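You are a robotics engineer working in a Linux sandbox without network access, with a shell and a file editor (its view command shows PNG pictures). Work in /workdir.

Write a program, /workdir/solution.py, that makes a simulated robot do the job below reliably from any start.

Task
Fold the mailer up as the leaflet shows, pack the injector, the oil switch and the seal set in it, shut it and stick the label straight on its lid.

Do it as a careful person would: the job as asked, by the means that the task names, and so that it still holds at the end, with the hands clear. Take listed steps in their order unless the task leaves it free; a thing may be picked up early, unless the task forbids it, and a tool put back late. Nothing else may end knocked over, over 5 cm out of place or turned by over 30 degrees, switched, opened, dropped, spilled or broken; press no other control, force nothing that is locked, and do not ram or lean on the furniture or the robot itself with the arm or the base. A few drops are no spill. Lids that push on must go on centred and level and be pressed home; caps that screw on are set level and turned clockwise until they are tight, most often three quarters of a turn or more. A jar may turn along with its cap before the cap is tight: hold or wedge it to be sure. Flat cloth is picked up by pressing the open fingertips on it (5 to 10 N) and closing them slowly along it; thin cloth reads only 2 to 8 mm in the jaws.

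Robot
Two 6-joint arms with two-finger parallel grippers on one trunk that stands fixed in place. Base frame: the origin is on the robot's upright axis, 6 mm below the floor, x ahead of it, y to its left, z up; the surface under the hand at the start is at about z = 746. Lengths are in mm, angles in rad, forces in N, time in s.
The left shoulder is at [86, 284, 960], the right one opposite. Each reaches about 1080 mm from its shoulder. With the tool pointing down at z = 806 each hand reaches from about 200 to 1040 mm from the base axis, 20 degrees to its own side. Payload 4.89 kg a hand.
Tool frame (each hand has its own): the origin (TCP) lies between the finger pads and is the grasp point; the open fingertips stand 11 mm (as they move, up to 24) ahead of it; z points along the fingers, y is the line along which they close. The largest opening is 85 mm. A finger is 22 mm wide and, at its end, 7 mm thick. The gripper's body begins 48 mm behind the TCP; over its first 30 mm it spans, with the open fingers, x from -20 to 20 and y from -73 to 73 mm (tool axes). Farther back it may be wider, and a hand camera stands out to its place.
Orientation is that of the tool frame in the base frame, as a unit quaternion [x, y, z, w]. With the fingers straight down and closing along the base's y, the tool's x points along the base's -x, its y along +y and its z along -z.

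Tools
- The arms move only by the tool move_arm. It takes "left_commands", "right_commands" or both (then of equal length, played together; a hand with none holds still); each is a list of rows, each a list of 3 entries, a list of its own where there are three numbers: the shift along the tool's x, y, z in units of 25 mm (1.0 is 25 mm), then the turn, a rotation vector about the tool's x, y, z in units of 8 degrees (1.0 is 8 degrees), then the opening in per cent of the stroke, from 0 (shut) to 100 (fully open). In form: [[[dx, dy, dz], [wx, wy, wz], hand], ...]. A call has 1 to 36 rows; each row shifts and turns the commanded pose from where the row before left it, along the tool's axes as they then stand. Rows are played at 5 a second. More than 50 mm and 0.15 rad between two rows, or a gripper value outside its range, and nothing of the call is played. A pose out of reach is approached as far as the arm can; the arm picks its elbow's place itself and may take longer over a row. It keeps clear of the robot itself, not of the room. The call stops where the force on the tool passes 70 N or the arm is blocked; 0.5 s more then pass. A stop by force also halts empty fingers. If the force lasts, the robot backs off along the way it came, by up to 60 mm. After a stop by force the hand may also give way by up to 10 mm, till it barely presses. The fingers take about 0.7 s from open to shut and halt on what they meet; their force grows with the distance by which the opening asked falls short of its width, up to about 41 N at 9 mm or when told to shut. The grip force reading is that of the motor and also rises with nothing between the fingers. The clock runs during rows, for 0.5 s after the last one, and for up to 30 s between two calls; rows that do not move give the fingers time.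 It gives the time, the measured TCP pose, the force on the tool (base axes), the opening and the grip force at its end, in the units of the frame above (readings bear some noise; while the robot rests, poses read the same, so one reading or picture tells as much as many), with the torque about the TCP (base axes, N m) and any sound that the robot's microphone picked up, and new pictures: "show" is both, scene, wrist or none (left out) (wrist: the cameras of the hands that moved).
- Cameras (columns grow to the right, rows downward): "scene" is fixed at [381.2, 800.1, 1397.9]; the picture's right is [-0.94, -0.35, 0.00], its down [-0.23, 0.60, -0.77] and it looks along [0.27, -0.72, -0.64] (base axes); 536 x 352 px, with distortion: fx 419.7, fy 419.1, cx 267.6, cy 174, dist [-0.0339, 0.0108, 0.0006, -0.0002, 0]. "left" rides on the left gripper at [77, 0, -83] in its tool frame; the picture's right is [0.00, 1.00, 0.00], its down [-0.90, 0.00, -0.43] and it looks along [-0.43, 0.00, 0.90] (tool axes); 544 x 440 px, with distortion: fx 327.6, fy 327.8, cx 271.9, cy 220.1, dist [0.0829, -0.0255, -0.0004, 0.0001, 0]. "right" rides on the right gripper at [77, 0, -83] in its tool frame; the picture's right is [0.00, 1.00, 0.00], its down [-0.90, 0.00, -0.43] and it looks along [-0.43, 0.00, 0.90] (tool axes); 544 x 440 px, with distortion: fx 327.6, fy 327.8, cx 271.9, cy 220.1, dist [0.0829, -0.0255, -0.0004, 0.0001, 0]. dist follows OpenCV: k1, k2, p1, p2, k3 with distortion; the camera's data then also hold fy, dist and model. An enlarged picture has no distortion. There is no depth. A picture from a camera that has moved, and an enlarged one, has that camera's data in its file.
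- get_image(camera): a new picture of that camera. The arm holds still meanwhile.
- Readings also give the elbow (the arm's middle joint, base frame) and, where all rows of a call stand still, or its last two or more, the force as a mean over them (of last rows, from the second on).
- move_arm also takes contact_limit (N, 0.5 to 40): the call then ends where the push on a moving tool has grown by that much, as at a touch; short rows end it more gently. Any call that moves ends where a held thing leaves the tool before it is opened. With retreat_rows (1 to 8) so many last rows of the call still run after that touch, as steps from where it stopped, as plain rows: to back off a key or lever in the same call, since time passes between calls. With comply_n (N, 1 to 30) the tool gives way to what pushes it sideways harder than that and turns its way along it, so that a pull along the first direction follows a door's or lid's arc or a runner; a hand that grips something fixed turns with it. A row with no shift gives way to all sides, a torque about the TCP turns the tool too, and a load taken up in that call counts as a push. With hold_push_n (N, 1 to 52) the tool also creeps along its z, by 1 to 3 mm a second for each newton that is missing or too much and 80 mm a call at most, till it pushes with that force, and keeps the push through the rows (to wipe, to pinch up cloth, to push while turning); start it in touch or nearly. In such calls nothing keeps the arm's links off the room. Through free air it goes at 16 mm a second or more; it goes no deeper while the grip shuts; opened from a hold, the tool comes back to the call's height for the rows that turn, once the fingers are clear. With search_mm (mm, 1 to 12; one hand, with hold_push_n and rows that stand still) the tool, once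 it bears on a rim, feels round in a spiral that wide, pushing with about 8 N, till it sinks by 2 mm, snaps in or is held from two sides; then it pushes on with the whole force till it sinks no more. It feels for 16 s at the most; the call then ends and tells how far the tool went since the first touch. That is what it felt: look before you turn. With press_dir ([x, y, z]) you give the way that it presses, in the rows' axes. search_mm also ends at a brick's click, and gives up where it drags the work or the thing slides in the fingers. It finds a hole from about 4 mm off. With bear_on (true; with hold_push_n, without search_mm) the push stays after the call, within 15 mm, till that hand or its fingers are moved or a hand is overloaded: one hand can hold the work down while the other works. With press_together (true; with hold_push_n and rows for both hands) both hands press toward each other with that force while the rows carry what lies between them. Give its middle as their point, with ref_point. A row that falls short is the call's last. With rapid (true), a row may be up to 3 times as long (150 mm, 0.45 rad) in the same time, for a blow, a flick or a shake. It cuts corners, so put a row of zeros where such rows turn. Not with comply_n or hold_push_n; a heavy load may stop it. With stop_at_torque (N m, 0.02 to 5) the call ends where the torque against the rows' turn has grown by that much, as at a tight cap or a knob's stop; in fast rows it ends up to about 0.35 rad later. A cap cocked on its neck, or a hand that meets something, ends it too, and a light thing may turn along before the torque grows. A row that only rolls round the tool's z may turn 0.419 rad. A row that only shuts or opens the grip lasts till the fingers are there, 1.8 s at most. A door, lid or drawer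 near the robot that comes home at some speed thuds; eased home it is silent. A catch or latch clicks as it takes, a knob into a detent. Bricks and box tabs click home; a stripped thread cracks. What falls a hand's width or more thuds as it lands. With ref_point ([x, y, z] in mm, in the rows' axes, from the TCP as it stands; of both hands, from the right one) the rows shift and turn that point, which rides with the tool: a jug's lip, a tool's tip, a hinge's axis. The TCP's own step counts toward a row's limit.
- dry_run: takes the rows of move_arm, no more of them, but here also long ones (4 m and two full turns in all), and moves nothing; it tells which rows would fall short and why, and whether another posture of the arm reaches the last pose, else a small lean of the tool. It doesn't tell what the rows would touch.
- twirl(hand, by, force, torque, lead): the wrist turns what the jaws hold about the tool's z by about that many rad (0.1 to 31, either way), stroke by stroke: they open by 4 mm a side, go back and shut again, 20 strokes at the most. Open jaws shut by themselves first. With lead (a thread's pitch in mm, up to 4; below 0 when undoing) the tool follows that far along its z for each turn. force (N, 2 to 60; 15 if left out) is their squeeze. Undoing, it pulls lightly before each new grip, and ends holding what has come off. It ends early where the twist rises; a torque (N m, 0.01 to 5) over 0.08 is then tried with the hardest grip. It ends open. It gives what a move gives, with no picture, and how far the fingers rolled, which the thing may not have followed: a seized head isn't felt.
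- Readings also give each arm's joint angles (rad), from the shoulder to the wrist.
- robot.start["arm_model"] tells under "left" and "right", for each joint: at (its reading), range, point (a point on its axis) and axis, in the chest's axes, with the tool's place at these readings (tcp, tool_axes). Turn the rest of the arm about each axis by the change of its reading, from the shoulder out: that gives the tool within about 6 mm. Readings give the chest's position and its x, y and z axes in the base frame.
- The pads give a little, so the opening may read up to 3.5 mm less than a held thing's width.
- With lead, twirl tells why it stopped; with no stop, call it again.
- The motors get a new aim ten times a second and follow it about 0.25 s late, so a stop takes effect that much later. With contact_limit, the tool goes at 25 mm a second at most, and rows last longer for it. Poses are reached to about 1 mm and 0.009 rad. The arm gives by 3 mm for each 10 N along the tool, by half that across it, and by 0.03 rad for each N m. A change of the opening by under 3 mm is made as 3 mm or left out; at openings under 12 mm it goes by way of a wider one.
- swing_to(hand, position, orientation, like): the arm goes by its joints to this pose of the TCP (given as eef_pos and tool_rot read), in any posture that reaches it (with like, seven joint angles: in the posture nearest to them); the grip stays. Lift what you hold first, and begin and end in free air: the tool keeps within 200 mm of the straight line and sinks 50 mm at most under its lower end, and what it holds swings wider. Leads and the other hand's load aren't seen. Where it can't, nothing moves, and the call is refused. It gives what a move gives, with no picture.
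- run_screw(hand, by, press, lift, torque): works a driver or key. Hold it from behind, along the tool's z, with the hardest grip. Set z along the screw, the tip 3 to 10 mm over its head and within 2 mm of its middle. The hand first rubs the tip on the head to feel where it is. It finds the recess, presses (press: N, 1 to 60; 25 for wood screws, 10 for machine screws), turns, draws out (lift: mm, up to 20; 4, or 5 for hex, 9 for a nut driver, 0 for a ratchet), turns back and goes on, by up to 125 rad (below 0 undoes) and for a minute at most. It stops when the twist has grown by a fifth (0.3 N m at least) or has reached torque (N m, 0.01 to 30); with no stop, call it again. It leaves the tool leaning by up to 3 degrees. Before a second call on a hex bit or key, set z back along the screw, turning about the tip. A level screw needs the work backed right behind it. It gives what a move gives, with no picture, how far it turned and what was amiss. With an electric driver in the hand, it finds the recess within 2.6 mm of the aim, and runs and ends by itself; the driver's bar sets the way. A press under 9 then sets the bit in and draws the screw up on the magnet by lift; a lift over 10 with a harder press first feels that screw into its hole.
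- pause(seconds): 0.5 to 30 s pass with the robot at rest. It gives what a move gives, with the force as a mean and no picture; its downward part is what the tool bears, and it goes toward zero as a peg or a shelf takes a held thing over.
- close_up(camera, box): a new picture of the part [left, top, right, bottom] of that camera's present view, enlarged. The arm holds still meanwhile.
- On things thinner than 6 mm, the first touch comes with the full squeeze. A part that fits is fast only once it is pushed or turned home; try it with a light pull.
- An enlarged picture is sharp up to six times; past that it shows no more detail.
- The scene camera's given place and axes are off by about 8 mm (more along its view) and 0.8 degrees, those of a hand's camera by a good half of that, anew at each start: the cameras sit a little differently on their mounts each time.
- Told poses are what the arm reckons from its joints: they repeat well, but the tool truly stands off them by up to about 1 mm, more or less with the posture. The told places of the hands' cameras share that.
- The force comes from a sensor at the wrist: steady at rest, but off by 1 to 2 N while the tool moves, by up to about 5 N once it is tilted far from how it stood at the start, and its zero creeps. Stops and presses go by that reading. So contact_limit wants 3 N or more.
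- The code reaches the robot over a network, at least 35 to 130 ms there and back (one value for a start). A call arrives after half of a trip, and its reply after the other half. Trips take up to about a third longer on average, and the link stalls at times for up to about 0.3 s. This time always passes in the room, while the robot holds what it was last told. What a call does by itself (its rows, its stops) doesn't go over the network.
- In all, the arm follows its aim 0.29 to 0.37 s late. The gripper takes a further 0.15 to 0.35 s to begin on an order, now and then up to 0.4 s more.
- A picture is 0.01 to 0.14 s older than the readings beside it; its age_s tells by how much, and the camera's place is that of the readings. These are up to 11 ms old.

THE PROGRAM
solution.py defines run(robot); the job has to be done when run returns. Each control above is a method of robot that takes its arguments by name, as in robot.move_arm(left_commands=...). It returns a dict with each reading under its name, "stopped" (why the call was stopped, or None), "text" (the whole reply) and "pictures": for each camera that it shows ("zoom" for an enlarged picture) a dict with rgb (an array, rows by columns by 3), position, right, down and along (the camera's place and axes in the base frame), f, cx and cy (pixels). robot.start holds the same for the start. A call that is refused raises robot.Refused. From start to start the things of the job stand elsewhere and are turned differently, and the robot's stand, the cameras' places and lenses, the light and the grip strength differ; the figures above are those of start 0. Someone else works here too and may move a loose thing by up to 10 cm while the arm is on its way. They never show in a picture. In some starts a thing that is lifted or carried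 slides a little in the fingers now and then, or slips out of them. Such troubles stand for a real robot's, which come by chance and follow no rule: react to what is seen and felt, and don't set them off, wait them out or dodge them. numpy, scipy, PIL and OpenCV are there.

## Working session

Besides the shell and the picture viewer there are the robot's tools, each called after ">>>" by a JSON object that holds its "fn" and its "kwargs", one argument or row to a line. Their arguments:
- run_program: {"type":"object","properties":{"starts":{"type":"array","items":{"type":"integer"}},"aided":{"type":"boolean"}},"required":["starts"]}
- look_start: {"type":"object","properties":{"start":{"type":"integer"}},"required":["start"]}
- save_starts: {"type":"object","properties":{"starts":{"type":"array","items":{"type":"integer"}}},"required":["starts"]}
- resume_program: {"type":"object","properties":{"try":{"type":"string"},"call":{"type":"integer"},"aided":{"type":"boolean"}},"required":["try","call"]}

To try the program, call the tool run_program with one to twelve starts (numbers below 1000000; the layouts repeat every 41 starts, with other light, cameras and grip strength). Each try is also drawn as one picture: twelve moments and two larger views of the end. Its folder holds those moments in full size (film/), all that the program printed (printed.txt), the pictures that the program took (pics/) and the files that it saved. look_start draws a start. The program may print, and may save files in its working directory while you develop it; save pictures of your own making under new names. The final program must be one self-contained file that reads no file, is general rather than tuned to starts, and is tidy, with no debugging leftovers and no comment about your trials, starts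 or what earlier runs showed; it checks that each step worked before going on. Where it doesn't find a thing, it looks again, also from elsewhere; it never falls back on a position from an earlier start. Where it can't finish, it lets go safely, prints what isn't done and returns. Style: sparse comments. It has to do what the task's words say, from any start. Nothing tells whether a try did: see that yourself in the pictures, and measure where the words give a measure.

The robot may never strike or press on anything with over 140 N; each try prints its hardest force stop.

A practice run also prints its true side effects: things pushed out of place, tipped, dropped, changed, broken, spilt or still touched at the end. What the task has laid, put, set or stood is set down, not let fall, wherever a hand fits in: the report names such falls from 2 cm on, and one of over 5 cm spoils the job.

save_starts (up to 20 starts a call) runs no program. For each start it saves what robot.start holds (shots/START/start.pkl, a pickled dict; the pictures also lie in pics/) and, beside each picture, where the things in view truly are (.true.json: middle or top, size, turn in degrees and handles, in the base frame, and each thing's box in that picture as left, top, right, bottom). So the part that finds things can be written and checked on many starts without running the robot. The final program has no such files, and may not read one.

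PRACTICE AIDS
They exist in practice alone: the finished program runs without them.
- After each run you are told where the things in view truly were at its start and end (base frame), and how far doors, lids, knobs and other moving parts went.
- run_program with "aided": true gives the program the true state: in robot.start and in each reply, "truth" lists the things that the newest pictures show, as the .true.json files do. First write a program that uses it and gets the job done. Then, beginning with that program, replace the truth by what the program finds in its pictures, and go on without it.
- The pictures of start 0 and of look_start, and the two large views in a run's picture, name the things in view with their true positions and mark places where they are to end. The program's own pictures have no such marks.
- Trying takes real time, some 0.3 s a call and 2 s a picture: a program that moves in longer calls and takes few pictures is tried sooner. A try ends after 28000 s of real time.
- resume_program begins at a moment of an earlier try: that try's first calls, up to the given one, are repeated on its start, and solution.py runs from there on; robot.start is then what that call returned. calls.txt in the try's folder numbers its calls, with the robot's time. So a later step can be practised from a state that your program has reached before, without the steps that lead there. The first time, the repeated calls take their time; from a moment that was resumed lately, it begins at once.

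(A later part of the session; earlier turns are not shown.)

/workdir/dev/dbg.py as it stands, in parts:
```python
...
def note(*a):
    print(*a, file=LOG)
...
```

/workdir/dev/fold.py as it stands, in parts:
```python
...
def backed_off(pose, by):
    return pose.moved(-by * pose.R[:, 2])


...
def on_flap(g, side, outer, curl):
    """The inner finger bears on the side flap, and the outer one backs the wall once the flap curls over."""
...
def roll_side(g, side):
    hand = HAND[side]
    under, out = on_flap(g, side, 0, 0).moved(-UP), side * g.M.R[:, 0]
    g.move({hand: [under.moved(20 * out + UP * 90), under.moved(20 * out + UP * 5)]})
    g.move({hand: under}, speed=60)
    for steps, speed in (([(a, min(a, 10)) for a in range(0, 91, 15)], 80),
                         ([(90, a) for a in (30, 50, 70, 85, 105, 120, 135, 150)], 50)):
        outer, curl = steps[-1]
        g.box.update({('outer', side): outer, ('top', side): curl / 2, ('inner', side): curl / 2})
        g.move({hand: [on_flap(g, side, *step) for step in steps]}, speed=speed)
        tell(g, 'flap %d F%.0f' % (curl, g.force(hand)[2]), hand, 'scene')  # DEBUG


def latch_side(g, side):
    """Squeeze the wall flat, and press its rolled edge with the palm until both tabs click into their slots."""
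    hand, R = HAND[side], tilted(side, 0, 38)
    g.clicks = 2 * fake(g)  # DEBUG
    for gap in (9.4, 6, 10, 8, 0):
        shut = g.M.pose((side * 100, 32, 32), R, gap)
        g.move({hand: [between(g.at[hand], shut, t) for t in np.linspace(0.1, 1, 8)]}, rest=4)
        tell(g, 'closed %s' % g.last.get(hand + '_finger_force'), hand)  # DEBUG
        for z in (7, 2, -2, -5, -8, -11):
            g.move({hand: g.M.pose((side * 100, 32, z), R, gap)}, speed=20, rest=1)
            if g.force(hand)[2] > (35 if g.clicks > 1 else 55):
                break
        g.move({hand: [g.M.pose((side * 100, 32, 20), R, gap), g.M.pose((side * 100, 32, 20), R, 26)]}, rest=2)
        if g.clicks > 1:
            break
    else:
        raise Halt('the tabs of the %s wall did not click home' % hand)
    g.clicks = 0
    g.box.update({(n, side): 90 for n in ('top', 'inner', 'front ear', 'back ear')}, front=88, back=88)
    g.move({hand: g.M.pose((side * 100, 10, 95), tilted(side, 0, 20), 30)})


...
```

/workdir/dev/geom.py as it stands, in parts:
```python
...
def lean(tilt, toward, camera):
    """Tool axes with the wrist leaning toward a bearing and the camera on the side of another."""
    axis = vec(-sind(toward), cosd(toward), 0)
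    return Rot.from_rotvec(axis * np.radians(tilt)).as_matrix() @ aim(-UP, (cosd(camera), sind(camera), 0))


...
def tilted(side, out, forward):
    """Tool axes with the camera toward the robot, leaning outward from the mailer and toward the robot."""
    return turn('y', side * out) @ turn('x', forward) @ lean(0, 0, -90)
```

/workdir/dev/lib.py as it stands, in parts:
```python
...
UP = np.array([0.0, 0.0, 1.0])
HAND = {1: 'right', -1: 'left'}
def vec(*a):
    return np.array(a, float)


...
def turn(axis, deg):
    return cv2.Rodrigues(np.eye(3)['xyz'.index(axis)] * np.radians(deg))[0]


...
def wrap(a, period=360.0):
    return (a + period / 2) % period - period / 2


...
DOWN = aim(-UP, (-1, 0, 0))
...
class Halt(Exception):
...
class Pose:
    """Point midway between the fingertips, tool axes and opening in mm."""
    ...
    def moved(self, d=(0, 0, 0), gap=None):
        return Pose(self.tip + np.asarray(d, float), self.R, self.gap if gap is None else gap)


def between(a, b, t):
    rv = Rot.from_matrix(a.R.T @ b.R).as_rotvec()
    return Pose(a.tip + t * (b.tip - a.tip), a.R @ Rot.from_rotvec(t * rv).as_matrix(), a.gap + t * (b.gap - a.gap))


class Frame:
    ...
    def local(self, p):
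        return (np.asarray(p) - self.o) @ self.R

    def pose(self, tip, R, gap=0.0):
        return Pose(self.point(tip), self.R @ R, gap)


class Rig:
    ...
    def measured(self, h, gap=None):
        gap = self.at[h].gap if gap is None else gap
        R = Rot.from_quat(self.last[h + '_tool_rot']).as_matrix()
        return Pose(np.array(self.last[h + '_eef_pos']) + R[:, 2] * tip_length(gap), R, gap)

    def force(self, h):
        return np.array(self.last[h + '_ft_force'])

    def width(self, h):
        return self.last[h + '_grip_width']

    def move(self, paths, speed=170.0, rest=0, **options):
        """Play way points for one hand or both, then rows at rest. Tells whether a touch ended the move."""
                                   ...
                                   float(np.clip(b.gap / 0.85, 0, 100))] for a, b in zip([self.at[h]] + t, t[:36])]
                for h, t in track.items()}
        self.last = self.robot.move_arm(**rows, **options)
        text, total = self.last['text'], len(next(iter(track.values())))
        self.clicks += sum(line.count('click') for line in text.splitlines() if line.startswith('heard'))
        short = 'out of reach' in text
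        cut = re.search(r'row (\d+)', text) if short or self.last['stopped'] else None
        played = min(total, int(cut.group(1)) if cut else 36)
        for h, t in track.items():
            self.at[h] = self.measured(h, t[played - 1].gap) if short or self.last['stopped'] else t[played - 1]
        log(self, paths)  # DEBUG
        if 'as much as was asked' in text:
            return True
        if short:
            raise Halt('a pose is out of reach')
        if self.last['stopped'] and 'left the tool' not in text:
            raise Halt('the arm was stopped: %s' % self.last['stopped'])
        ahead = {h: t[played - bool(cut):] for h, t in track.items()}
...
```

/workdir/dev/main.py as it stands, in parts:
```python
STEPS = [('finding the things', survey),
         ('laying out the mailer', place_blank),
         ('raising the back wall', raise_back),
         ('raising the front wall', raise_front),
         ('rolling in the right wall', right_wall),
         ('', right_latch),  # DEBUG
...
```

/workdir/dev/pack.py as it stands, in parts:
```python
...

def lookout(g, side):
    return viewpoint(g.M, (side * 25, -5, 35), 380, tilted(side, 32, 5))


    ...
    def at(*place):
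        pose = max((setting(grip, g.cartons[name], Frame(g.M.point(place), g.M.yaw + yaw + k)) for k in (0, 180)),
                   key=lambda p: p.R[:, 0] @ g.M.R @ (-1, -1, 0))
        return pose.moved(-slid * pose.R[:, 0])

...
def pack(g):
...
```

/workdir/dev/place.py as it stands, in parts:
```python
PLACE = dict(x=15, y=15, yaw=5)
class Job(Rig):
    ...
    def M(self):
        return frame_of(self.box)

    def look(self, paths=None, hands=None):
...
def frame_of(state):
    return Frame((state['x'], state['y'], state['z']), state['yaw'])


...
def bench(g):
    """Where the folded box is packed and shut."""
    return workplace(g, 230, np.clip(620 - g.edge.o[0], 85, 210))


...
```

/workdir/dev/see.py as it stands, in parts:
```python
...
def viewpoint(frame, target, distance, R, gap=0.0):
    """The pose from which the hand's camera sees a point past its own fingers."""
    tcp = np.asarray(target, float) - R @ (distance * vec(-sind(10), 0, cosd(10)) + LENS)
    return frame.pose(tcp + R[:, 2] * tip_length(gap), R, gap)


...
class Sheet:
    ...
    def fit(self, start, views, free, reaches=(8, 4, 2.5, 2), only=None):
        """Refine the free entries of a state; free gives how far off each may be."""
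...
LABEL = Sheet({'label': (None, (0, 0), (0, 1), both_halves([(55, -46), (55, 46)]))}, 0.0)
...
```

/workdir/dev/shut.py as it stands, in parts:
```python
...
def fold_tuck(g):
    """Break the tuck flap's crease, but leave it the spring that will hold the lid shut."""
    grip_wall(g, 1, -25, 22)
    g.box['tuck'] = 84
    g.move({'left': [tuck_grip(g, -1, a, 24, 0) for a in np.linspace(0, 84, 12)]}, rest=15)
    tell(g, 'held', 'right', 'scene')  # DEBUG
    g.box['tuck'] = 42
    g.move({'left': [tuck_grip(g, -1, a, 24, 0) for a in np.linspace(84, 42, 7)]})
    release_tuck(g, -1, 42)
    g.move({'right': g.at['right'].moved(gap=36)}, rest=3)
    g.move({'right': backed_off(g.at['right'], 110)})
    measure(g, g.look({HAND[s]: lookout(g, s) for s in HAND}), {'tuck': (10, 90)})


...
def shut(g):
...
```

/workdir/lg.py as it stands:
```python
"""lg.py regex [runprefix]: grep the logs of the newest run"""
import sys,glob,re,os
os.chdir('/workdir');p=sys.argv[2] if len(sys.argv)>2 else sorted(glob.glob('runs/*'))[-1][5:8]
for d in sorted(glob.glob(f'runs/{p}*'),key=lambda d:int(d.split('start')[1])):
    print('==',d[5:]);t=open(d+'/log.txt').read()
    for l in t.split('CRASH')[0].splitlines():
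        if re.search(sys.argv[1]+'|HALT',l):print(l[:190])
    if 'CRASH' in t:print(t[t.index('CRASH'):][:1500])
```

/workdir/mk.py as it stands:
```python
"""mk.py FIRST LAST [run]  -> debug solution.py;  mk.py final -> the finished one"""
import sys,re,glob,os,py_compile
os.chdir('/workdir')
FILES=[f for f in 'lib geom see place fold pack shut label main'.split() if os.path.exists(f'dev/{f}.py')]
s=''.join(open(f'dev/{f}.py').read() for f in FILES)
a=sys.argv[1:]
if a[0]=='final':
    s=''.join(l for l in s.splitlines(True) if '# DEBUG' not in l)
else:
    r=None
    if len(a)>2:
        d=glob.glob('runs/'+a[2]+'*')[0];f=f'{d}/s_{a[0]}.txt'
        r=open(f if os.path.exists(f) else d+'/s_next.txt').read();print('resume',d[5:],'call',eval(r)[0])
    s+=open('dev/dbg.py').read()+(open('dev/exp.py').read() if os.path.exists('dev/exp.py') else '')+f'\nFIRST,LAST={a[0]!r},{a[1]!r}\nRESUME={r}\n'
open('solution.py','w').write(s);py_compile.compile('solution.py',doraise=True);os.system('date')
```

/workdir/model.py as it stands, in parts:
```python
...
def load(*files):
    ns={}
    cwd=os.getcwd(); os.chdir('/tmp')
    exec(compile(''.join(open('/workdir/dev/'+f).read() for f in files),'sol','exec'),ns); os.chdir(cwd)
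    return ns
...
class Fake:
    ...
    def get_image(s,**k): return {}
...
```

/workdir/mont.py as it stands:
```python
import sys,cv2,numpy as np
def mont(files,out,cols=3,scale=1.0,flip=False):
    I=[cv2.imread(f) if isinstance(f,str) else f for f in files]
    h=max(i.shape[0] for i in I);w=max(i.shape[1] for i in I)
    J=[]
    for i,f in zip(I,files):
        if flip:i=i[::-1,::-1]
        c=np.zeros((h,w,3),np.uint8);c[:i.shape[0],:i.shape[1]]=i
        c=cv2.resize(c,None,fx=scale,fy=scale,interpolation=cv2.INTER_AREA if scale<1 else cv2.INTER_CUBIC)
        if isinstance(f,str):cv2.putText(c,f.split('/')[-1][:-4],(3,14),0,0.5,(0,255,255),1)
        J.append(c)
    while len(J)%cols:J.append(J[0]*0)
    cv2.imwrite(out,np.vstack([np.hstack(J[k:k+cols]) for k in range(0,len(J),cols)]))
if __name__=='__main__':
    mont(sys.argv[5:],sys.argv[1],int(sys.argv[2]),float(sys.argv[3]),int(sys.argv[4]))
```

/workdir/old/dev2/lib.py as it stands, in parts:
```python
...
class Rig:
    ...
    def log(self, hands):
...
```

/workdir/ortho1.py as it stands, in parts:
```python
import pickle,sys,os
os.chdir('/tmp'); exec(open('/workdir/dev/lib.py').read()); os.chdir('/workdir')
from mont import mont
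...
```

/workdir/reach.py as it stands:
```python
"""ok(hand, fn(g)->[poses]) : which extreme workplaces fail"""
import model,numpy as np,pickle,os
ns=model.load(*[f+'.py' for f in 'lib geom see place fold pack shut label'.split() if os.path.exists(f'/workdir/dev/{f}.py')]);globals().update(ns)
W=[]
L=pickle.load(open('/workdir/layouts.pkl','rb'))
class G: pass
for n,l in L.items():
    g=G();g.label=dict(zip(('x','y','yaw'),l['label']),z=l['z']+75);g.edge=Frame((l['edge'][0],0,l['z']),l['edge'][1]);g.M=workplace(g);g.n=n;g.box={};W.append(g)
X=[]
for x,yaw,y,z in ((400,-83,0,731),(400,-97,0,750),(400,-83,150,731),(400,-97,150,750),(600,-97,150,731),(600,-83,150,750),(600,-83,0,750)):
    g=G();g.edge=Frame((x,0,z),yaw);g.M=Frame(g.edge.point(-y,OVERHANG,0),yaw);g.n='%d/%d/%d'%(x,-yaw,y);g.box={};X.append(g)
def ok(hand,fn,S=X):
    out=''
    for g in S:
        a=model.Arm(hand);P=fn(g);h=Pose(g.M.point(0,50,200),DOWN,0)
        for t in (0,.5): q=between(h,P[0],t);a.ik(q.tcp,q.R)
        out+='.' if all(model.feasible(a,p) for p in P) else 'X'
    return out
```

```bash
cd /workdir; python3 lg.py 'STAGE [rlfs]|SEE (meas.*=.*\||held|lid|fir|free|press|end|closed)|stopped.*(limit|left the)|heard' | sed 's/err [^t]*t0 //; s/Linner=9. //; s/Ltop=8. //; s/Rinner=9. //; s/Rtop=8.//' | cut -c1-130
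```

```text
== 037_start0
STAGE survey 0 t=0
STAGE raise_back 41 t=64
SEE held 158 | Lbe=-23 Rbe=-23 back=146
SEE measure 0.94 back=85/85 Rbe=-8/? Lbe=-10/-9 | 
STAGE raise_front 65 t=120
SEE held 158 | Lbe=-9 Lfe=-24 Rfe=-24 back=84 front=145
SEE measure 1.00 front=86/86 back=84/84 Rfe=-10/? Lfe=-7/-11 | Lbe=-9
STAGE right_wall 76 t=151
SEE held 154 | Lbe=-9 Lfe=-10 Rbe=153 Rfe=-10 back=80 front=86
SEE held 154 | Lbe=-9 Lfe=-10 Rfe=154 back=80 front=80
SEE measure 1.00 front=80/80 back=80/80 Rfe=92/? Rbe=91/? | Lbe=-9 Lfe=-10
STAGE right_latch 99 t=202
SEE closed 8.9 err 0.6,2.3,1.8 1.2d t1 | Lbe=-9 Rinner=117 Rtop=59 back=82 front=82
t=206.7 | r 100,32,27 e 0,0,0 F 0,1,0 g 10.3 stopped in row 3 (right hand): the held thing left the tool; the commanded pose is no
SEE closed 11.9 err 1.6,2.2,2.8 1.2d t1 | Lbe=-9 Rinner=119 Rtop=60 back=83 front=83
t=226.5 | r 100,31,13 e 0,-1,18 F 6,-2,43 g 9.9 heard: click, click
STAGE left_wall 119 t=233
SEE measure 0.99 front=88/88 back=87/88 Rfe=90/90 Rbe=90/90 Router=90/90 Rtop=90/88 Rinner=90/92 Lfe=-10/? Lbe=-8/? | 
SEE held 154 | Lbe=155
SEE held 154 | Lfe=153
SEE measure 0.98 front=88/88 back=87/88 Rfe=90/90 Rbe=90/90 Router=90/90 Rtop=90/88 Rinner=90/92 Lfe=92/? Lbe=92/? | 
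STAGE left_roll 138 t=281
t=292.5 | l -89,33,35 e 0,0,0 F 1,1,5 g 34.0 stopped in row 14 (left hand): the held thing left the tool; the commanded pose is no
SEE closed 14.2 err -1.8,1.8,1.8 -0.2d t1 | Linner=102 Ltop=72
SEE closed 12.5 err 0.2,1.8,1.8 -0.2d t1 | Linner=110 Ltop=70
t=312.0 | l -100,32,16 e 0,0,9 F 0,3,21 g 9.7 heard: click, click
STAGE fold_wings 232 t=430
SEE held 157 | Lwing=157
SEE measure 1.00 Lwing=93/93 | 
SEE held 157 |  Rwing=153
SEE measure 1.00 Rwing=91/90 | 
STAGE fold_tuck 254 t=485
SEE held |  tuck=84
SEE measure 0.24 tuck=56/43 | 
HALT the mailer is not as expected
SEE end |  tuck=43
== 037_start16
STAGE survey 0 t=0
STAGE raise_back 57 t=100
SEE held 158 | Lbe=-16 Rbe=-16 back=143
SEE measure 0.94 back=83/83 Rbe=-4/? Lbe=-10/-4 | 
STAGE raise_front 81 t=156
SEE held 158 | Lbe=-4 Lfe=-27 Rfe=-27 back=82 front=146
SEE measure 1.00 front=86/86 back=82/82 Rfe=-12/? Lfe=-8/-12 | Lbe=-4
STAGE right_wall 92 t=186
SEE held 154 | Lbe=-4 Lfe=-12 Rbe=153 Rfe=-12 back=79 front=86
SEE held 154 | Lbe=-4 Lfe=-12 Rfe=153 back=79 front=81
SEE measure 1.00 front=81/81 back=79/79 Rfe=91/? Rbe=91/? | Lbe=-4 Lfe=-12
t=235.6 | r 88,32,31 e 0,0,0 F 1,-1,1 g 34.4 stopped in row 14 (right hand): the held thing left the tool; the commanded pose is n
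STAGE right_latch 116 t=238
SEE closed 4.3 err 2.5,-2.3,4.5 0.7d t1 | Lbe=-4 Rinner=120 Rtop=56 back=82 front=82
SEE closed 9.9 err 1.4,0.6,8.5 -0.3d t2 | Lbe=-4 Rinner=120 Rtop=60 back=83 front=83
t=260.3 | r 100,32,15 e 0,0,17 F 7,-2,39 g 9.5 heard: click, click
STAGE left_wall 134 t=267
SEE measure 0.96 front=88/88 back=87/88 Rfe=90/90 Rbe=90/90 Router=89/90 Rtop=90/86 Rinner=90/95 Lfe=-12/? Lbe=-4/? | 
SEE held 154 | Lbe=157 Rinner=95
SEE held 154 | Lfe=150 Rinner=95
SEE measure 0.99 front=89/89 back=87/88 Rfe=90/90 Rbe=90/90 Router=89/90 Rtop=90/86 Rinner=90/95 Lfe=90/? Lbe=93/? | 
STAGE left_roll 153 t=313
SEE closed 23.7 err -2.5,3.0,3.5 -0.8d t1 | Linner=63 Ltop=98 
SEE closed 12.9 err -1.4,1.1,6.5 0.2d t3 | Linner=108 Ltop=70 
t=346.6 | l -100,35,16 e 0,3,21 F -1,1,18 g 9.5 heard: click, click
HALT the injector could not be gripped
SEE end | 
```

```bash
cd /workdir && for s in 0 16; do sed -n '/STAGE right_latch/,/STAGE left_wall/p;/STAGE left_roll/,/STAGE pack/p' runs/037_start$s/log.txt | grep '^t=' | sed 's/t=[0-9.]* | //; s/stopped.*tool;.*/LEFT/; s/heard.*/CLICK/; s/ e / e/; s/ F / F/' | tr '\n' ';'; echo; echo; done; sed -n '/STAGE pack/,$p' runs/037_start16/log.txt | sed -n '7,19p' | cut -c1-120
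```

```text
r 99,31,30 e-1,-1,-2 F-4,-1,-6 g 12.0;r 100,32,27 e0,0,0 F0,1,0 g 10.3 LEFT;r 100,32,16 e0,0,9 F3,-1,20 g 10.3;r 100,31,15 e0,-1,13 F3,-1,29 g 10.3;r 100,31,15 e0,-1,17 F5,0,39 g 10.3;r 99,31,14 e-1,-1,19 F6,0,45 g 10.3;r 99,31,14 e-1,-1,22 F8,-3,52 g 10.3;r 99,31,14 e-1,-1,25 F6,-3,59 g 10.8;r 100,31,21 e0,-1,1 F0,1,-1 g 26.5;r 100,31,32 e0,-1,0 F0,0,-4 g 9.7;r 100,32,17 e0,0,10 F3,1,21 g 9.7;r 100,31,16 e0,-1,14 F6,-2,31 g 9.9;r 100,32,15 e0,0,17 F6,-2,37 g 9.9;r 100,31,13 e0,-1,18 F6,-2,43 g 9.9 CLICK;r 100,31,20 e0,-1,0 F1,0,-1 g 26.0;r 100,10,95 e0,0,0 F0,1,0 g 29.9;l -44,14,35 e-1,1,5 F1,2,-1 g 0.0;l -150,10,135 e0,0,5 F1,2,-1 g 0.0;l -246,-52,-9 e0,1,6 F1,1,0 g 0.0;l -231,-52,-13 e-5,1,7 F-16,-1,4 g 0.0;l -108,-15,112 e0,0,7 F0,1,0 g 0.0;l -89,33,35 e0,0,0 F1,1,5 g 34.0 LEFT;l -89,32,28 e0,0,1 F2,1,4 g 34.0;l -99,32,33 e1,0,1 F3,2,1 g 13.6;l -99,32,16 e1,0,9 F2,2,21 g 11.5;l -99,31,15 e1,-1,13 F2,-1,32 g 11.5;l -99,31,14 e1,-1,16 F0,0,43 g 11.5;l -99,31,14 e1,-1,19 F2,0,49 g 11.5;l -99,30,13 e1,-2,21 F-2,-3,60 g 11.5;l -100,32,20 e0,0,0 F0,2,1 g 26.0;l -100,32,31 e0,0,-1 F0,1,0 g 9.7;l -100,32,16 e0,0,9 F0,3,21 g 9.7 CLICK;l -99,32,15 e1,0,13 F0,0,31 g 9.7;l -99,32,14 e1,0,16 F-1,1,41 g 9.7;l -100,32,20 e0,0,0 F0,2,2 g 25.5;l -100,10,95 e0,0,0 F0,1,1 g 29.7;

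r 100,32,31 e0,0,-1 F1,-1,0 g 11.5;r 100,31,16 e0,-1,9 F4,-2,21 g 10.8;r 100,31,15 e0,-1,13 F5,-1,32 g 11.2;r 99,31,14 e-1,-1,16 F6,0,40 g 11.2;r 99,31,14 e-1,-1,19 F5,0,45 g 11.2;r 99,31,14 e-1,-1,22 F7,-3,53 g 11.2;r 99,30,14 e-1,-2,25 F7,-2,60 g 11.5;r 100,31,20 e0,-1,0 F0,-1,0 g 26.5;r 100,32,31 e0,0,-1 F0,-1,-3 g 10.1;r 100,32,16 e0,0,9 F5,-2,22 g 9.2;r 100,32,15 e0,0,13 F6,-3,32 g 9.5;r 100,32,15 e0,0,17 F7,-2,39 g 9.5 CLICK;r 100,31,20 e0,-1,0 F1,-1,0 g 25.9;r 100,9,95 e0,-1,0 F0,-1,0 g 30.1;l -44,16,42 e-1,3,13 F0,-1,0 g 0.0;l -152,12,142 e-2,2,12 F0,0,-1 g 0.0;l -246,-51,-4 e0,2,11 F0,-1,0 g 0.0;l -231,-49,-5 e-5,4,15 F-19,-4,9 g 0.0;l -109,-13,121 e-1,2,15 F-1,-1,2 g 0.0;l -89,35,44 e0,3,16 F0,0,3 g 34.0;l -98,35,46 e2,3,14 F6,0,-1 g 18.4;l -98,35,41 e2,3,34 F2,-2,47 g 18.7;l -97,35,37 e3,3,35 F4,-1,48 g 20.0;l -96,36,32 e4,4,34 F6,-1,47 g 21.6;l -96,36,29 e4,4,34 F8,0,47 g 22.3;l -95,36,26 e5,4,34 F8,-1,47 g 23.6;l -95,36,24 e5,4,35 F11,0,47 g 23.9;l -100,35,34 e0,3,14 F1,2,-2 g 26.5;l -100,34,45 e0,2,13 F1,1,-5 g 10.8;l -100,35,29 e0,3,22 F-1,1,18 g 10.8;l -100,35,24 e0,3,22 F-1,1,17 g 10.8;l -100,35,19 e0,3,21 F-2,1,16 g 10.4;l -100,35,16 e0,3,21 F-1,1,18 g 9.5 CLICK;l -100,35,15 e0,3,23 F-1,1,24 g 9.5;l -100,35,14 e0,3,25 F-2,4,26 g 9.5;l -100,35,34 e0,3,14 F-1,1,-1 g 25.9;l -101,12,109 e-1,2,14 F0,1,-1 g 30.1;

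SEE measure 0.84 err 1.3,1.2,0.5 0.4d t0 | Rinner=98 Rtop=81
t=368.2 | l -302,201,124 e -3,1,13 F 0,-1,0 g 68.4
tcarton injector [  1.2 841.2 353.   13.1]
pick injector [-0.4 -1.  12. ] -0.1
t=369.8 | l -301,201,47 e -2,2,13 F 1,0,0 g 68.4
t=371.5 | l -300,201,24 e -1,2,13 F 0,0,0 g 68.4
t=373.2 | l -300,201,24 e -1,2,13 F 0,0,0 g 41.6
grip 41.6 0.1
t=374.6 | l -300,201,24 e -1,2,13 F 1,0,0 g 66.4
t=375.9 | l -302,200,114 e -3,1,13 F 0,0,0 g 66.4
t=377.6 | l -301,200,124 e -2,1,13 F 0,0,0 g 66.4
tcarton injector [  1.2 841.2 352.9  13.1]
pick injector [-0.4 -0.8 12. ] -0.1
```

```bash
cd /workdir && python3 - <<'E'
f=open('/workdir/dev/lib.py').read()
a=f.index("        for h, t in track.items():\n            self.at[h] = self.measured"); 
f=f[:a]+'''        self.at.update({h: t[played - 1] for h, t in track.items()})
        ahead = {h: t[played:] for h, t in track.items()}
        if cut:
            # A stop leaves both hands where they stand.
            ahead = {h: [p] + ahead.get(h, []) for h, p in self.at.items()}
            self.at = {h: self.measured(h) for h in self.at}
        log(self, paths)  # DEBUG
        if 'as much as was asked' in text:
            return True
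        if short:
            raise Halt('a pose is out of reach')
        if self.last['stopped'] and 'left the tool' not in text:
            raise Halt('the arm was %s' % self.last['stopped'].split(';')[0])
        return bool(played < total or cut) and self.move(ahead, speed, **options)

'''
open('/workdir/dev/lib.py','w').write(f)
f=open('/workdir/dev/fold.py').read()
f=f.replace("under, out = on_flap(g, side, 0, 0).moved(-UP), side * g.M.R[:, 0]","out = side * g.M.R[:, 0]\n    under = on_flap(g, side, 0, 0).moved(4 * out - 12 * UP)")
f=f.replace("(9.4, 6, 10, 8, 0)","(6, 6, 0, 6, 0)")
open('/workdir/dev/fold.py','w').write(f)
f=open('/workdir/dev/pack.py').read()
f=f.replace("""def lookout(g, side):
    return viewpoint(g.M, (side * 25, -5, 35), 380, tilted(side, 32, 5))""","""def lookout(g, side, forward=5):
    return viewpoint(g.M, (side * 25, -5, 35), 380, tilted(side, 32, forward))""")
open('/workdir/dev/pack.py','w').write(f)
f=open('/workdir/dev/shut.py').read()
f=f.replace("{HAND[s]: lookout(g, s) for s in HAND}), {'tuck'","{HAND[s]: lookout(g, s, -14) for s in HAND}), {'tuck'")
open('/workdir/dev/shut.py','w').write(f)
E
SKIP='(roll|latch)_side.*(LINK|KNUCKLE|PALM)|grip_wall|fold_ears|put_in|push_back|KNUCKLE/tuck' python3 off.py right_wall shut 0 90 91 92 2>&1 | tail; python3 mk.py fold_tuck shut 037_start0
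```

```text
inspect:2<pack:13 HANDS 15
fold_tuck:9 r LINK/front 4
shut:12 l LINK/lid -0
time [347, 343, 343, 340]
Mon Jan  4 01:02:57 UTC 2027
resume 037_start0 call 254
```

>>> {"fn": "resume_program", "kwargs": {
  "try": "037_start0",
  "call": 254,
  "aided": true
}}

```text
start 0: the program ran to its end; ended at 569 s after 48 calls; force stops 0; side effects: none; picture: runs/038_start0/film.png
truly, at the start (base frame, mm): mailer middle [641.0, 50.0, 747.0], turned -84.0 degrees; injector middle [866.0, 302.0, 757.0], turned -101.0 degrees; mailer inside top [645.0, 50.0, 749.0], turned -84.0 degrees; oil switch middle [706.0, 466.0, 762.0], turned 77.0 degrees; seal set middle [565.0, 402.0, 757.0], turned -169.0 degrees; label middle [681.0, -267.0, 821.0], turned -83.0 degrees; mailer right inner wall middle [662.0, -151.0, 747.0], turned to 0.0 degrees (shut 90.0, open 0.0); mailer right wall top middle [659.0, -117.0, 747.0], turned to 0.0 degrees (shut 90.0, open 0.0); label feeder middle [717.0, -262.0, 783.0], turned -83.0 degrees; mailer right outer wall middle [655.0, -84.0, 747.0], turned to 0.0 degrees (shut 90.0, open 0.0); mailer right front ear middle [564.0, -87.0, 747.0], turned to -0.0 degrees (shut 90.0, open 0.0); mailer right back ear middle [745.0, -68.0, 747.0], turned to 0.0 degrees (shut 90.0, open 0.0); mailer front wall middle [550.0, 40.0, 747.0], turned to 0.0 degrees (shut 90.0, open 0.0); mailer right lid wing middle [836.0, -45.0, 747.0], turned to 0.0 degrees (shut 90.0, open 0.0); mailer back wall middle [733.0, 59.0, 747.0], turned to -0.0 degrees (shut 90.0, open 0.0); mailer left inner wall middle [620.0, 250.0, 747.0], turned to 0.0 degrees (shut 90.0, open 0.0)
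truly, at the end (base frame, mm): label middle [681.0, -267.0, 821.0], turned -83.0 degrees; mailer right wall top middle [624.0, -67.0, 809.0], turned to 83.6 degrees (shut 90.0, open 0.0); mailer left wall top middle [624.0, 134.0, 809.0], turned to 90.3 degrees (shut 90.0, open 0.0); mailer right lid wing middle [625.0, -59.0, 784.0], turned to 90.3 degrees (shut 90.0, open 0.0); mailer right outer wall middle [625.0, -70.0, 778.0], turned to 89.6 degrees (shut 90.0, open 0.0); mailer left lid wing middle [624.0, 124.0, 784.0], turned to 92.8 degrees (shut 90.0, open 0.0); mailer left outer wall middle [624.0, 137.0, 778.0], turned to 89.5 degrees (shut 90.0, open 0.0); mailer right inner wall middle [624.0, -63.0, 779.0], turned to 95.7 degrees (shut 90.0, open 0.0); mailer left inner wall middle [624.0, 130.0, 778.0], turned to 89.1 degrees (shut 90.0, open 0.0); mailer lid middle [625.0, 33.0, 806.0], turned to 91.5 degrees (shut 90.0, open 0.0); label feeder middle [717.0, -262.0, 783.0], turned -83.0 degrees; mailer front wall middle [562.0, 33.0, 778.0], turned to 89.3 degrees (shut 90.0, open 0.0); mailer tuck flap middle [565.0, 33.0, 777.0], turned to 88.1 degrees (shut 90.0, open 0.0); mailer back wall middle [685.0, 34.0, 778.0], turned to 90.8 degrees (shut 90.0, open 0.0)
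truly, parts that move: mailer right inner wall turns from 90 (shut) to 0 (open) degrees: 0 at the start, -0.4 to 119.5 on the way, 95.7 at the end; mailer right wall top turns from 90 (shut) to 0 (open) degrees: 0 at the start, -0.2 to 88.7 on the way, 83.6 at the end; mailer right outer wall turns from 90 (shut) to 0 (open) degrees: 0 at the start, 0 to 90.4 on the way, 89.6 at the end; mailer right front ear turns from 90 (shut) to 0 (open) degrees: -0 at the start, -24.2 to 153.8 on the way, 89.5 at the end; mailer right back ear turns from 90 (shut) to 0 (open) degrees: 0 at the start, -23.1 to 152.9 on the way, 89.5 at the end; mailer front wall turns from 90 (shut) to 0 (open) degrees: 0 at the start, -0.2 to 145.1 on the way, 89.3 at the end; mailer right lid wing turns from 90 (shut) to 0 (open) degrees: 0 at the start, 0 to 153.1 on the way, 90.3 at the end; mailer back wall turns from 90 (shut) to 0 (open) degrees: -0 at the start, -0.7 to 146 on the way, 90.8 at the end
```

```bash
cd /workdir && cat > lq.sh <<'E'
#!/bin/bash
python3 /workdir/lg.py "$1" $2 | sed 's/[LR]inner=9. \?//g; s/[LR]top=8. \?//g; s/stopped in row \([0-9]*\).*as was asked.*/TOUCH@\1/; s/stopped in row \([0-9]*\).*left the tool.*/LEFT@\1/' | cut -c1-140
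E
chmod +x lq.sh; ./lq.sh . | tail -42; python3 mont.py /tmp/a.png 4 0.6 0 $(ls runs/038*/pics/*right.png | tail -12)
```

```text
== 038_start0
STAGE fold_tuck 254 t=485
t=488.3 | r 102,-26,33 e 2,-1,1 F 1,0,4 g 40.5
t=490.6 | r 102,-26,31 e 2,-1,-1 F -2,0,0 g 9.7
t=496.8 | l -36,38,185 e -1,-1,0 F 3,3,2 g 2.8
SEE held err 1.2,2.9,0.8 0.2d t0 | tuck=83
t=499.2 | l -35,47,201 e 0,0,0 F 1,4,2 g 3.2
t=501.3 | l -36,48,200 e -1,0,0 F 0,3,1 g 40.0
t=506.0 | l -167,-17,261 e -1,0,0 F 1,2,0 g 0.0
t=509.0 | r 102,-26,31 e 2,-1,-1 F 0,0,0 g 36.3
t=510.7 | r 102,-68,134 e 2,-2,0 F 0,1,-1 g 36.3
t=513.0 | r 162,69,253 e 2,-2,0 F 0,0,0 g 0.0 | l -162,70,252 e -1,0,0 F 1,1,-2 g 0.0
SEE measure 0.94 err 0.3,-0.0,-0.2 0.2d t0 tuck=42/43 | 
STAGE shut 267 t=513
t=519.0 | l -144,103,76 e 0,-1,0 F 0,1,-1 g 0.0
t=522.1 | r 2,59,233 e 1,-2,0 F 0,0,0 g 55.7
t=525.7 | r 2,45,180 e 2,-2,3 F -1,0,6 g 40.5
SEE first err 0.3,-0.0,-0.2 0.2d t0 | lid=4 tuck=82
t=528.3 | r 2,8,163 e 2,-2,2 F 1,0,4 g 43.7
t=530.6 | l 5,93,36 e -1,-2,0 F 1,1,-1 g 0.0
t=532.0 | l 5,73,36 e 0,-1,1 F 2,2,-2 g 0.0
t=535.7 | r 2,-28,101 e 2,-3,1 F -1,-3,3 g 51.3
SEE lid 58 err -0.7,1.0,-0.2 0.2d t0 | lid=60 tuck=101
t=538.4 | r 2,-28,90 e 2,-2,2 F 1,-1,3 g 52.9
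SEE lid 65 err 0.3,1.0,-0.2 0.2d t0 | lid=63 tuck=104
t=541.2 | r 2,-30,81 e 2,-1,0 F 0,1,1 g 57.5
SEE lid 70 err 0.3,1.0,-0.2 0.2d t0 | lid=68 tuck=103
t=543.5 | r 2,-31,76 e 2,-1,2 F 0,0,3 g 57.5
SEE lid 80 err 0.3,1.0,-0.2 0.2d t0 | lid=77 tuck=100
t=545.6 | r 2,-29,71 e 2,-1,1 F 0,0,3 g 61.2
SEE lid 88 err 0.3,-0.0,-0.2 0.2d t0 | lid=86
t=549.4 | r -4,-46,101 e 2,-1,0 F 0,1,0 g 0.0
SEE free err 0.3,-0.0,-0.2 0.2d t0 | lid=86
t=552.8 | r -5,-46,61 e 0,0,0 F 0,1,2 g 0.0 TOUCH@12
t=559.7 | r -5,-46,61 e 0,0,0 F -1,1,2 g 0.0
SEE pressed err 0.3,-0.0,-0.2 0.2d t0 | 
t=561.6 | r -4,-46,80 e 0,-1,-1 F 0,1,0 g 0.0
t=562.6 | l 5,94,46 e 0,0,0 F 1,2,-2 g 0.0
t=568.1 | r 166,-17,260 e 0,0,-1 F -1,1,0 g 0.0 | l -167,-17,261 e 0,0,0 F 1,2,-1 g 0.0
SEE measure 0.96 err 0.3,0.6,-0.2 -0.2d t0 lid=84/92 tuck=90/88 Rwing=91/90 Lwing=94/93 | 
DONE 299 t=568
SEE end err 0.3,0.6,-0.2 -0.2d t0 | 
```

View /tmp/a.png

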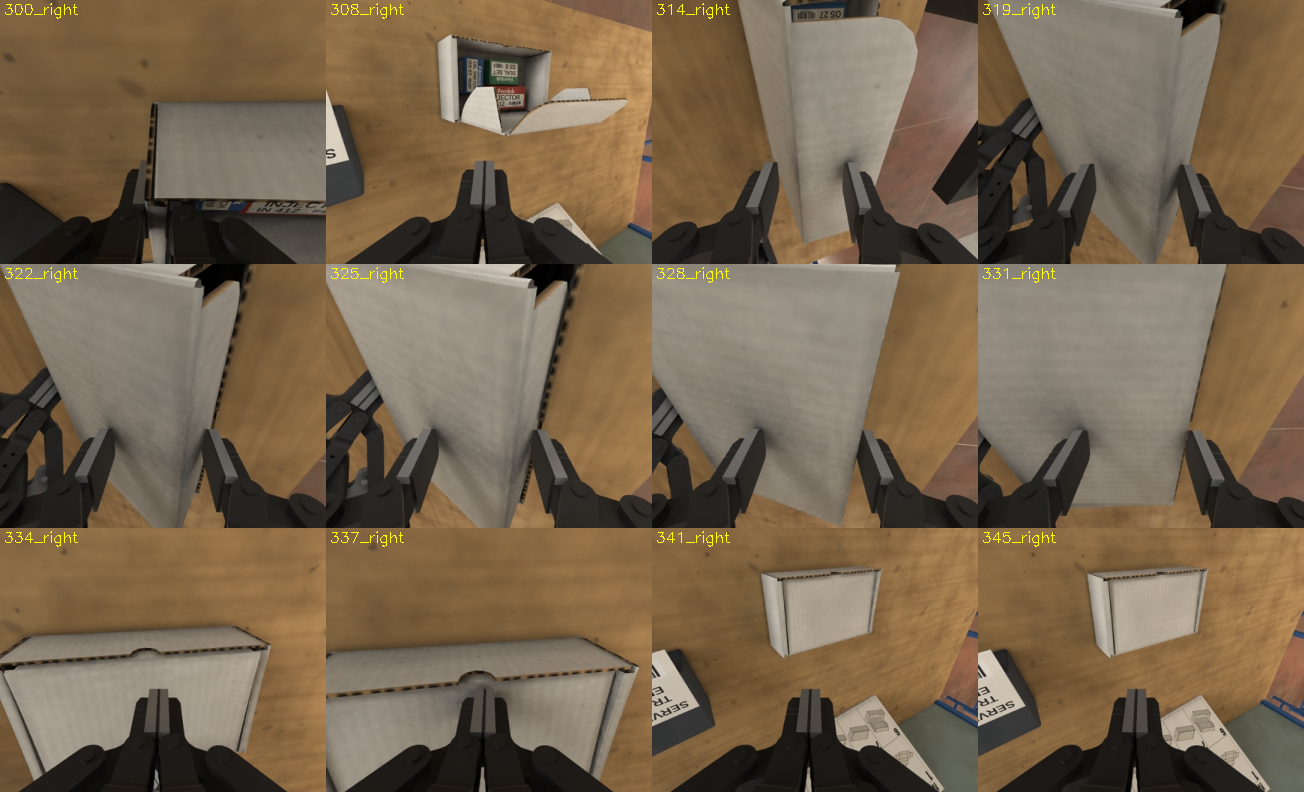

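```bash
cd /workdir && python3 - <<'E'
from reach import *
def path(g,F,tip,al,cam,skew=0):
    R=turn('z',skew)@lean(90-al,-90,cam)
    goal=F.pose(tip,R,30);a=Pose(goal.tip+(0,0,150),DOWN,0)
    return [between(a,goal.moved(F.R@(0,-35,100)),t) for t in np.linspace(0,1,6)]+[goal.moved(F.R@(0,-35,10)),goal]
for al in (20,25,30,35,40):
  for cam in (0,180):
    print(al,cam,ok('right',lambda g:path(g,frame_of(g.label),(0,-35,5),al,cam),W),ok('right',lambda g:path(g,bench(g),(10,-35,70),al,cam),W))
print([(n,*np.round(l['label']).astype(int).tolist(),round(l['edge'][0])) for n,l in L.items() if l['label'][0]<680])
E
```

```text
20 0 ............XX..X......... ..........................
20 180 ............XX..X......... ..........................
25 0 .............X............ ..........................
25 180 .............X............ ..........................
30 0 .............X............ ..........................
30 180 .............X............ ..........................
35 0 .............X............ ..........................
35 180 .............X............ ..........................
40 0 .............X............ ..........................
40 180 .............X............ ..........................
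[(4, 675, -270, -115, 537), (5, 664, -491, -59, 479), (10, 666, -387, -115, 443), (12, 622, -415, -98, 433), (13, 600, -390, -72, 460), (16, 541, -235, -119, 409), (19, 644, -370, -100, 452)]
```

```bash
cd /workdir && cat > /tmp/r.py <<'E'
import sys;sys.path.insert(0,'/workdir')
from reach import *
def path(g,F,tip,al,sk,cam):
    R=turn('x',90-al)@lean(sk,0,cam)
    goal=F.pose(tip,R,30);a=Pose(goal.tip+(0,0,150),DOWN,0)
    return [between(a,goal.moved(F.R@(0,-22,100)),t) for t in np.linspace(0,1,6)]+[goal.moved(F.R@(0,-22,5)),goal]
Y=[]
for x,y,yaw in [(x,y,yaw) for x in (540,600) for y in (-260,-400,-500) for yaw in (-55,-90,-130)]:
    g=G();g.label=dict(x=x,y=y,z=815,yaw=yaw);g.M=W[0].M;Y.append(g)
for al in (30,45):
  for sk in (-45,-25,0,25,45):
    cam=0
    print(al,sk,ok('right',lambda g:path(g,frame_of(g.label),(0,-35,5),al,sk,cam),W),ok('right',lambda g:path(g,frame_of(g.label),(0,-35,5),al,sk,cam),Y),ok('right',lambda g:path(g,bench(g),(10,-35,70),al,sk,cam),W))
E
python3 /tmp/r.py; python3 -c "
import json
for t in json.load(open('/workdir/shots/0/pics/000_scene.true.json'))['things']:
    if 'label' in t['name'] or 'lid'==t['name'][-3:]: print(t)"
```

```text
30 -45 .......................... X..X..X.....X..X.. ..........................
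30 -25 .......................... X..XX.XX....X..... ..........................
30 0 .............X............ XX.XX.XX.....X.XX. ..........................
30 25 .....X.......X..X......... XXXXXXXXXX..XX.X.. ..........................
30 45 .....XX......X..XX.....XX. XXXXXXXXXX..XXXXXX ..........................
45 -45 .......................... ...X..X........... ..........................
45 -25 .......................... X..X..XX.......... ..........................
45 0 .......................... X..XX.XX.......X.. ..........................
45 25 .....X.................... .X.XXXX.X...X..X.. ..........................
45 45 .....X.......X..X......XX. XXXXXXXXXX..X.XXX. ..........................
{'name': 'label', 'centre': [681.0, -267.0, 821.0], 'size': [110.0, 92.0, 0.0], 'yaw': -83.0, 'tilt': 0, 'foot_top_z': [820.0, 822.0], 'box': [290, 73, 323, 94]}
{'name': 'label feeder', 'centre': [717.0, -262.0, 783.0], 'size': [120.0, 118.0, 75.0], 'yaw': -83.0, 'tilt': 0, 'foot_top_z': [746.0, 821.0], 'box': [287, 73, 312, 116]}
```

```bash
cd /workdir && cat > dev/exp.py <<'E'
def lab(g,tag,zoom=None):
    for c in ('left','right'): g.robot.get_image(camera=c)
    t=g.robot.T.get('label'); L=g.M if zoom=='box' else frame_of(g.label)
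    note('LAB',tag,t and (L.local(t['centre']).round(1),t['size'],round(wrap(t['yaw']-L.yaw),1),t['tilt'],(vec(*t['foot_top_z'])-L.o[2]).round()),'F',(g.force('right')@L.R).round(1),g.width('right'))
def e1(g):
    L=frame_of(g.label)
    views=g.look({'right':viewpoint(L,(0,0,0),260,tilted(1,20,0))})+g.look({'right':viewpoint(L,(0,-20,0),230,tilted(1,-10,-10))})
    g.label=LABEL.fit(g.label,views,dict(PLACE,z=2)); note('z',g.label['z']-g.box['z']); g.label['z']=g.box['z']+75; L=frame_of(g.label)
    R=turn('x',60)@lean(0,0,0); tip=vec(0,-35,7)
    p=L.pose(tip,R,30)
    g.move({'left':viewpoint(L,(0,-40,20),290,tilted(-1,62,0)),'right':[backed_off(p,25).moved(UP*90),backed_off(p,25)]},rest=1)
    lab(g,'before')
    g.move({'right':p},speed=30,rest=1); lab(g,'in')
    g.move({'right':p.moved(gap=0)},rest=4); lab(g,'shut')
    for s in (25,50,80):
        g.move({'right':L.pose(tip+(0,.3*s,.75*s),R,0)},speed=25,rest=2); lab(g,'peel %d'%s)
    g.move({'right':L.pose(tip+(0,20,110),R,0)},speed=40,rest=2); lab(g,'up')
STEPS+=[('',e1)]
E
python3 mk.py e1 e1 038
```

```text
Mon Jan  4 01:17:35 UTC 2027
resume 038_start0 call 299
```

>>> {"fn": "resume_program", "kwargs": {
  "try": "038_start0",
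  "call": 299,
  "aided": true
}}

```text
start 0: the program ran to its end; ended at 593 s after 28 calls; force stops 0; side effects: sk label feed tipped; picture: runs/039_start0/film.png
truly, at the start (base frame, mm): mailer middle [641.0, 50.0, 747.0], turned -84.0 degrees; injector middle [866.0, 302.0, 757.0], turned -101.0 degrees; mailer inside top [645.0, 50.0, 749.0], turned -84.0 degrees; oil switch middle [706.0, 466.0, 762.0], turned 77.0 degrees; seal set middle [565.0, 402.0, 757.0], turned -169.0 degrees; label middle [681.0, -267.0, 821.0], turned -83.0 degrees; mailer right inner wall middle [662.0, -151.0, 747.0], turned to 0.0 degrees (shut 90.0, open 0.0); mailer right wall top middle [659.0, -117.0, 747.0], turned to 0.0 degrees (shut 90.0, open 0.0); label feeder middle [717.0, -262.0, 783.0], turned -83.0 degrees; mailer right outer wall middle [655.0, -84.0, 747.0], turned to 0.0 degrees (shut 90.0, open 0.0); mailer right front ear middle [564.0, -87.0, 747.0], turned to -0.0 degrees (shut 90.0, open 0.0); mailer right back ear middle [745.0, -68.0, 747.0], turned to 0.0 degrees (shut 90.0, open 0.0); mailer front wall middle [550.0, 40.0, 747.0], turned to 0.0 degrees (shut 90.0, open 0.0); mailer right lid wing middle [836.0, -45.0, 747.0], turned to 0.0 degrees (shut 90.0, open 0.0); mailer back wall middle [733.0, 59.0, 747.0], turned to -0.0 degrees (shut 90.0, open 0.0); mailer left inner wall middle [620.0, 250.0, 747.0], turned to 0.0 degrees (shut 90.0, open 0.0)
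truly, at the end (base frame, mm): mailer middle [624.0, 33.0, 747.0], turned -90.0 degrees; label middle [678.0, -272.0, 894.0], turned -86.0 degrees; label feeder middle [670.0, -279.0, 841.0], turned -86.0 degrees; mailer right wall top middle [624.0, -67.0, 809.0], turned to 83.6 degrees (shut 90.0, open 0.0); mailer right lid wing middle [625.0, -59.0, 784.0], turned to 90.3 degrees (shut 90.0, open 0.0); mailer right outer wall middle [625.0, -70.0, 778.0], turned to 89.6 degrees (shut 90.0, open 0.0); mailer right inner wall middle [624.0, -63.0, 779.0], turned to 95.7 degrees (shut 90.0, open 0.0); mailer lid middle [625.0, 33.0, 806.0], turned to 91.5 degrees (shut 90.0, open 0.0); mailer back wall middle [685.0, 34.0, 778.0], turned to 90.8 degrees (shut 90.0, open 0.0); mailer front wall middle [562.0, 33.0, 778.0], turned to 89.3 degrees (shut 90.0, open 0.0); mailer left wall top middle [624.0, 134.0, 809.0], turned to 90.3 degrees (shut 90.0, open 0.0); mailer left outer wall middle [624.0, 137.0, 778.0], turned to 89.5 degrees (shut 90.0, open 0.0)
truly, parts that move: mailer right inner wall turns from 90 (shut) to 0 (open) degrees: 0 at the start, 0 to 95.7 on the way, 95.7 at the end; mailer right wall top turns from 90 (shut) to 0 (open) degrees: 0 at the start, 0 to 85.1 on the way, 83.6 at the end; mailer right outer wall turns from 90 (shut) to 0 (open) degrees: 0 at the start, 0 to 89.7 on the way, 89.6 at the end; mailer right front ear turns from 90 (shut) to 0 (open) degrees: -0 at the start, -0 to 89.6 on the way, 89.5 at the end; mailer right back ear turns from 90 (shut) to 0 (open) degrees: 0 at the start, 0 to 89.6 on the way, 89.6 at the end; mailer front wall turns from 90 (shut) to 0 (open) degrees: 0 at the start, 0 to 90 on the way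, 89.3 at the end; mailer right lid wing turns from 90 (shut) to 0 (open) degrees: 0 at the start, 0 to 90.4 on the way, 90.3 at the end; mailer back wall turns from 90 (shut) to 0 (open) degrees: -0 at the start, -0 to 91.3 on the way, 90.8 at the end
```

```bash
cd /workdir; ./lq.sh '^[^t]|stop|heard' | tail -42; python3 mont.py /tmp/a.png 4 0.7 0 $(ls runs/039*/pics/*left.png | sed -n '1p;3p;5p;7p') $(ls runs/039*/pics/*right.png | sed -n '3p;5p;7p;9p')
```

```text
== 039_start0
STAGE e1 299 t=568
z 76.39769411672285
LAB before (array([0.2, 0.8, 0.3]), [110.0, 92.0, 0.0], np.float64(-0.2), 0, array([-1.,  1.])) F [ 1.1  0.8 -0.5] 30.8
LAB in (array([0.2, 0.8, 0.3]), [110.0, 92.0, 0.0], np.float64(-0.2), 0, array([-1.,  1.])) F [ 0.8  0.4 -0.2] 30.8
LAB shut (array([0.2, 0.8, 7.3]), [110.0, 92.0, 0.0], np.float64(-0.2), 0, array([-1., 14.])) F [1.1 5.2 8.1] 0.7
LAB peel 25 (array([-0.3,  4.9, 14.3]), [110.0, 92.0, 0.0], np.float64(-0.2), 4, array([ 3., 26.])) F [  0.6   3.9 -14.1] 0.7
LAB peel 50 (array([-0.5, 11. , 29.3]), [110.0, 92.0, 0.0], np.float64(-0.2), 16, array([11., 47.])) F [  1.2   4.1 -15.4] 1.2
LAB peel 80 (array([-0.9, 16.1, 43.3]), [110.0, 92.0, 0.0], np.float64(-0.2), 32, array([15., 70.])) F [  1.1   3.6 -17.3] 2.3
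LAB up (array([ 4.9, -1.8, 73.3]), [110.0, 92.0, 0.0], np.float64(-3.2), 55, array([ 29., 117.])) F [  1.7   1.7 -22.2] 2.1
DONE 324 t=592
SEE end err 0.3,0.6,-0.2 -0.2d t0 | 
```

View /tmp/a.png

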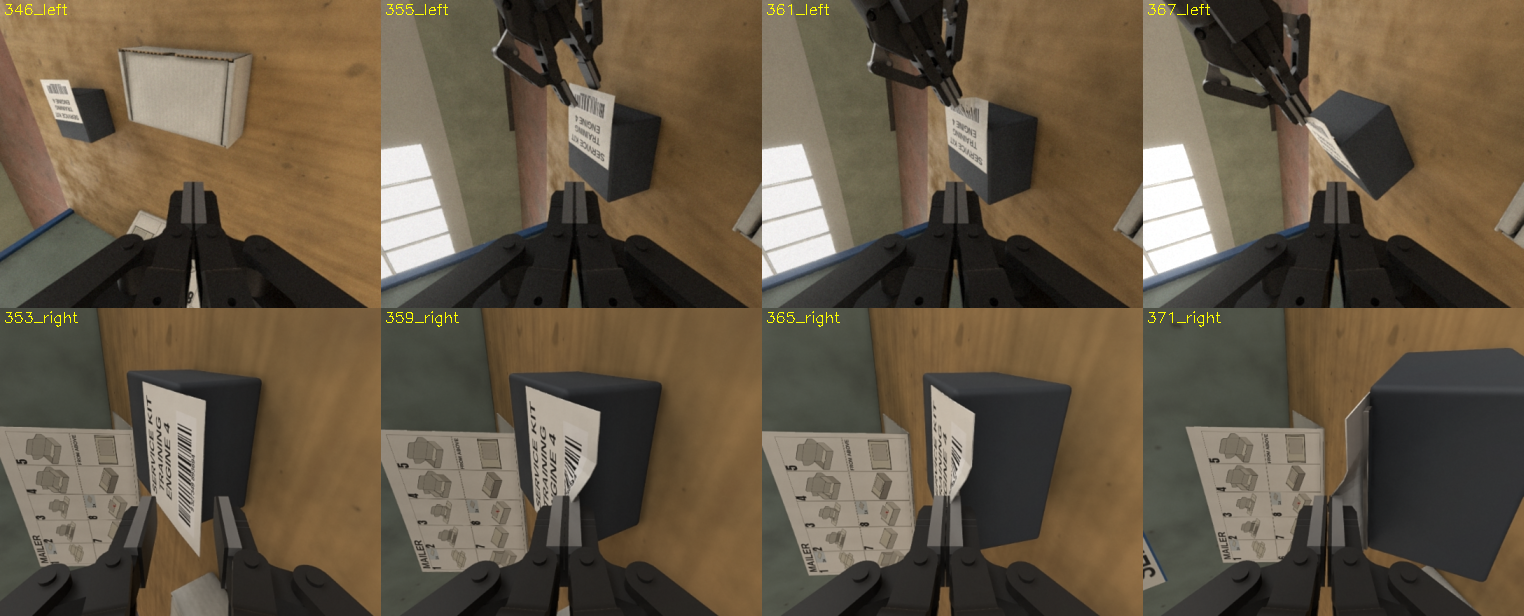

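```bash
cd /workdir; python3 - <<'E'
import cv2,numpy as np,glob
P='runs/039_start0/pics/'
fs=sorted(glob.glob(P+'*right.png'));print([f[-13:] for f in fs])
ims=[cv2.resize(cv2.rotate(cv2.imread(fs[i])[70:370,170:350],cv2.ROTATE_90_CLOCKWISE),None,fx=2.2,fy=2.2,interpolation=cv2.INTER_CUBIC) for i in (4,5,7,8)]
cv2.imwrite('/tmp/a.png',np.vstack([np.hstack(ims[:2]),np.hstack(ims[2:])]))
E
```

```text
['348_right.png', '350_right.png', '353_right.png', '356_right.png', '359_right.png', '362_right.png', '365_right.png', '368_right.png', '371_right.png', '374_right.png']
```

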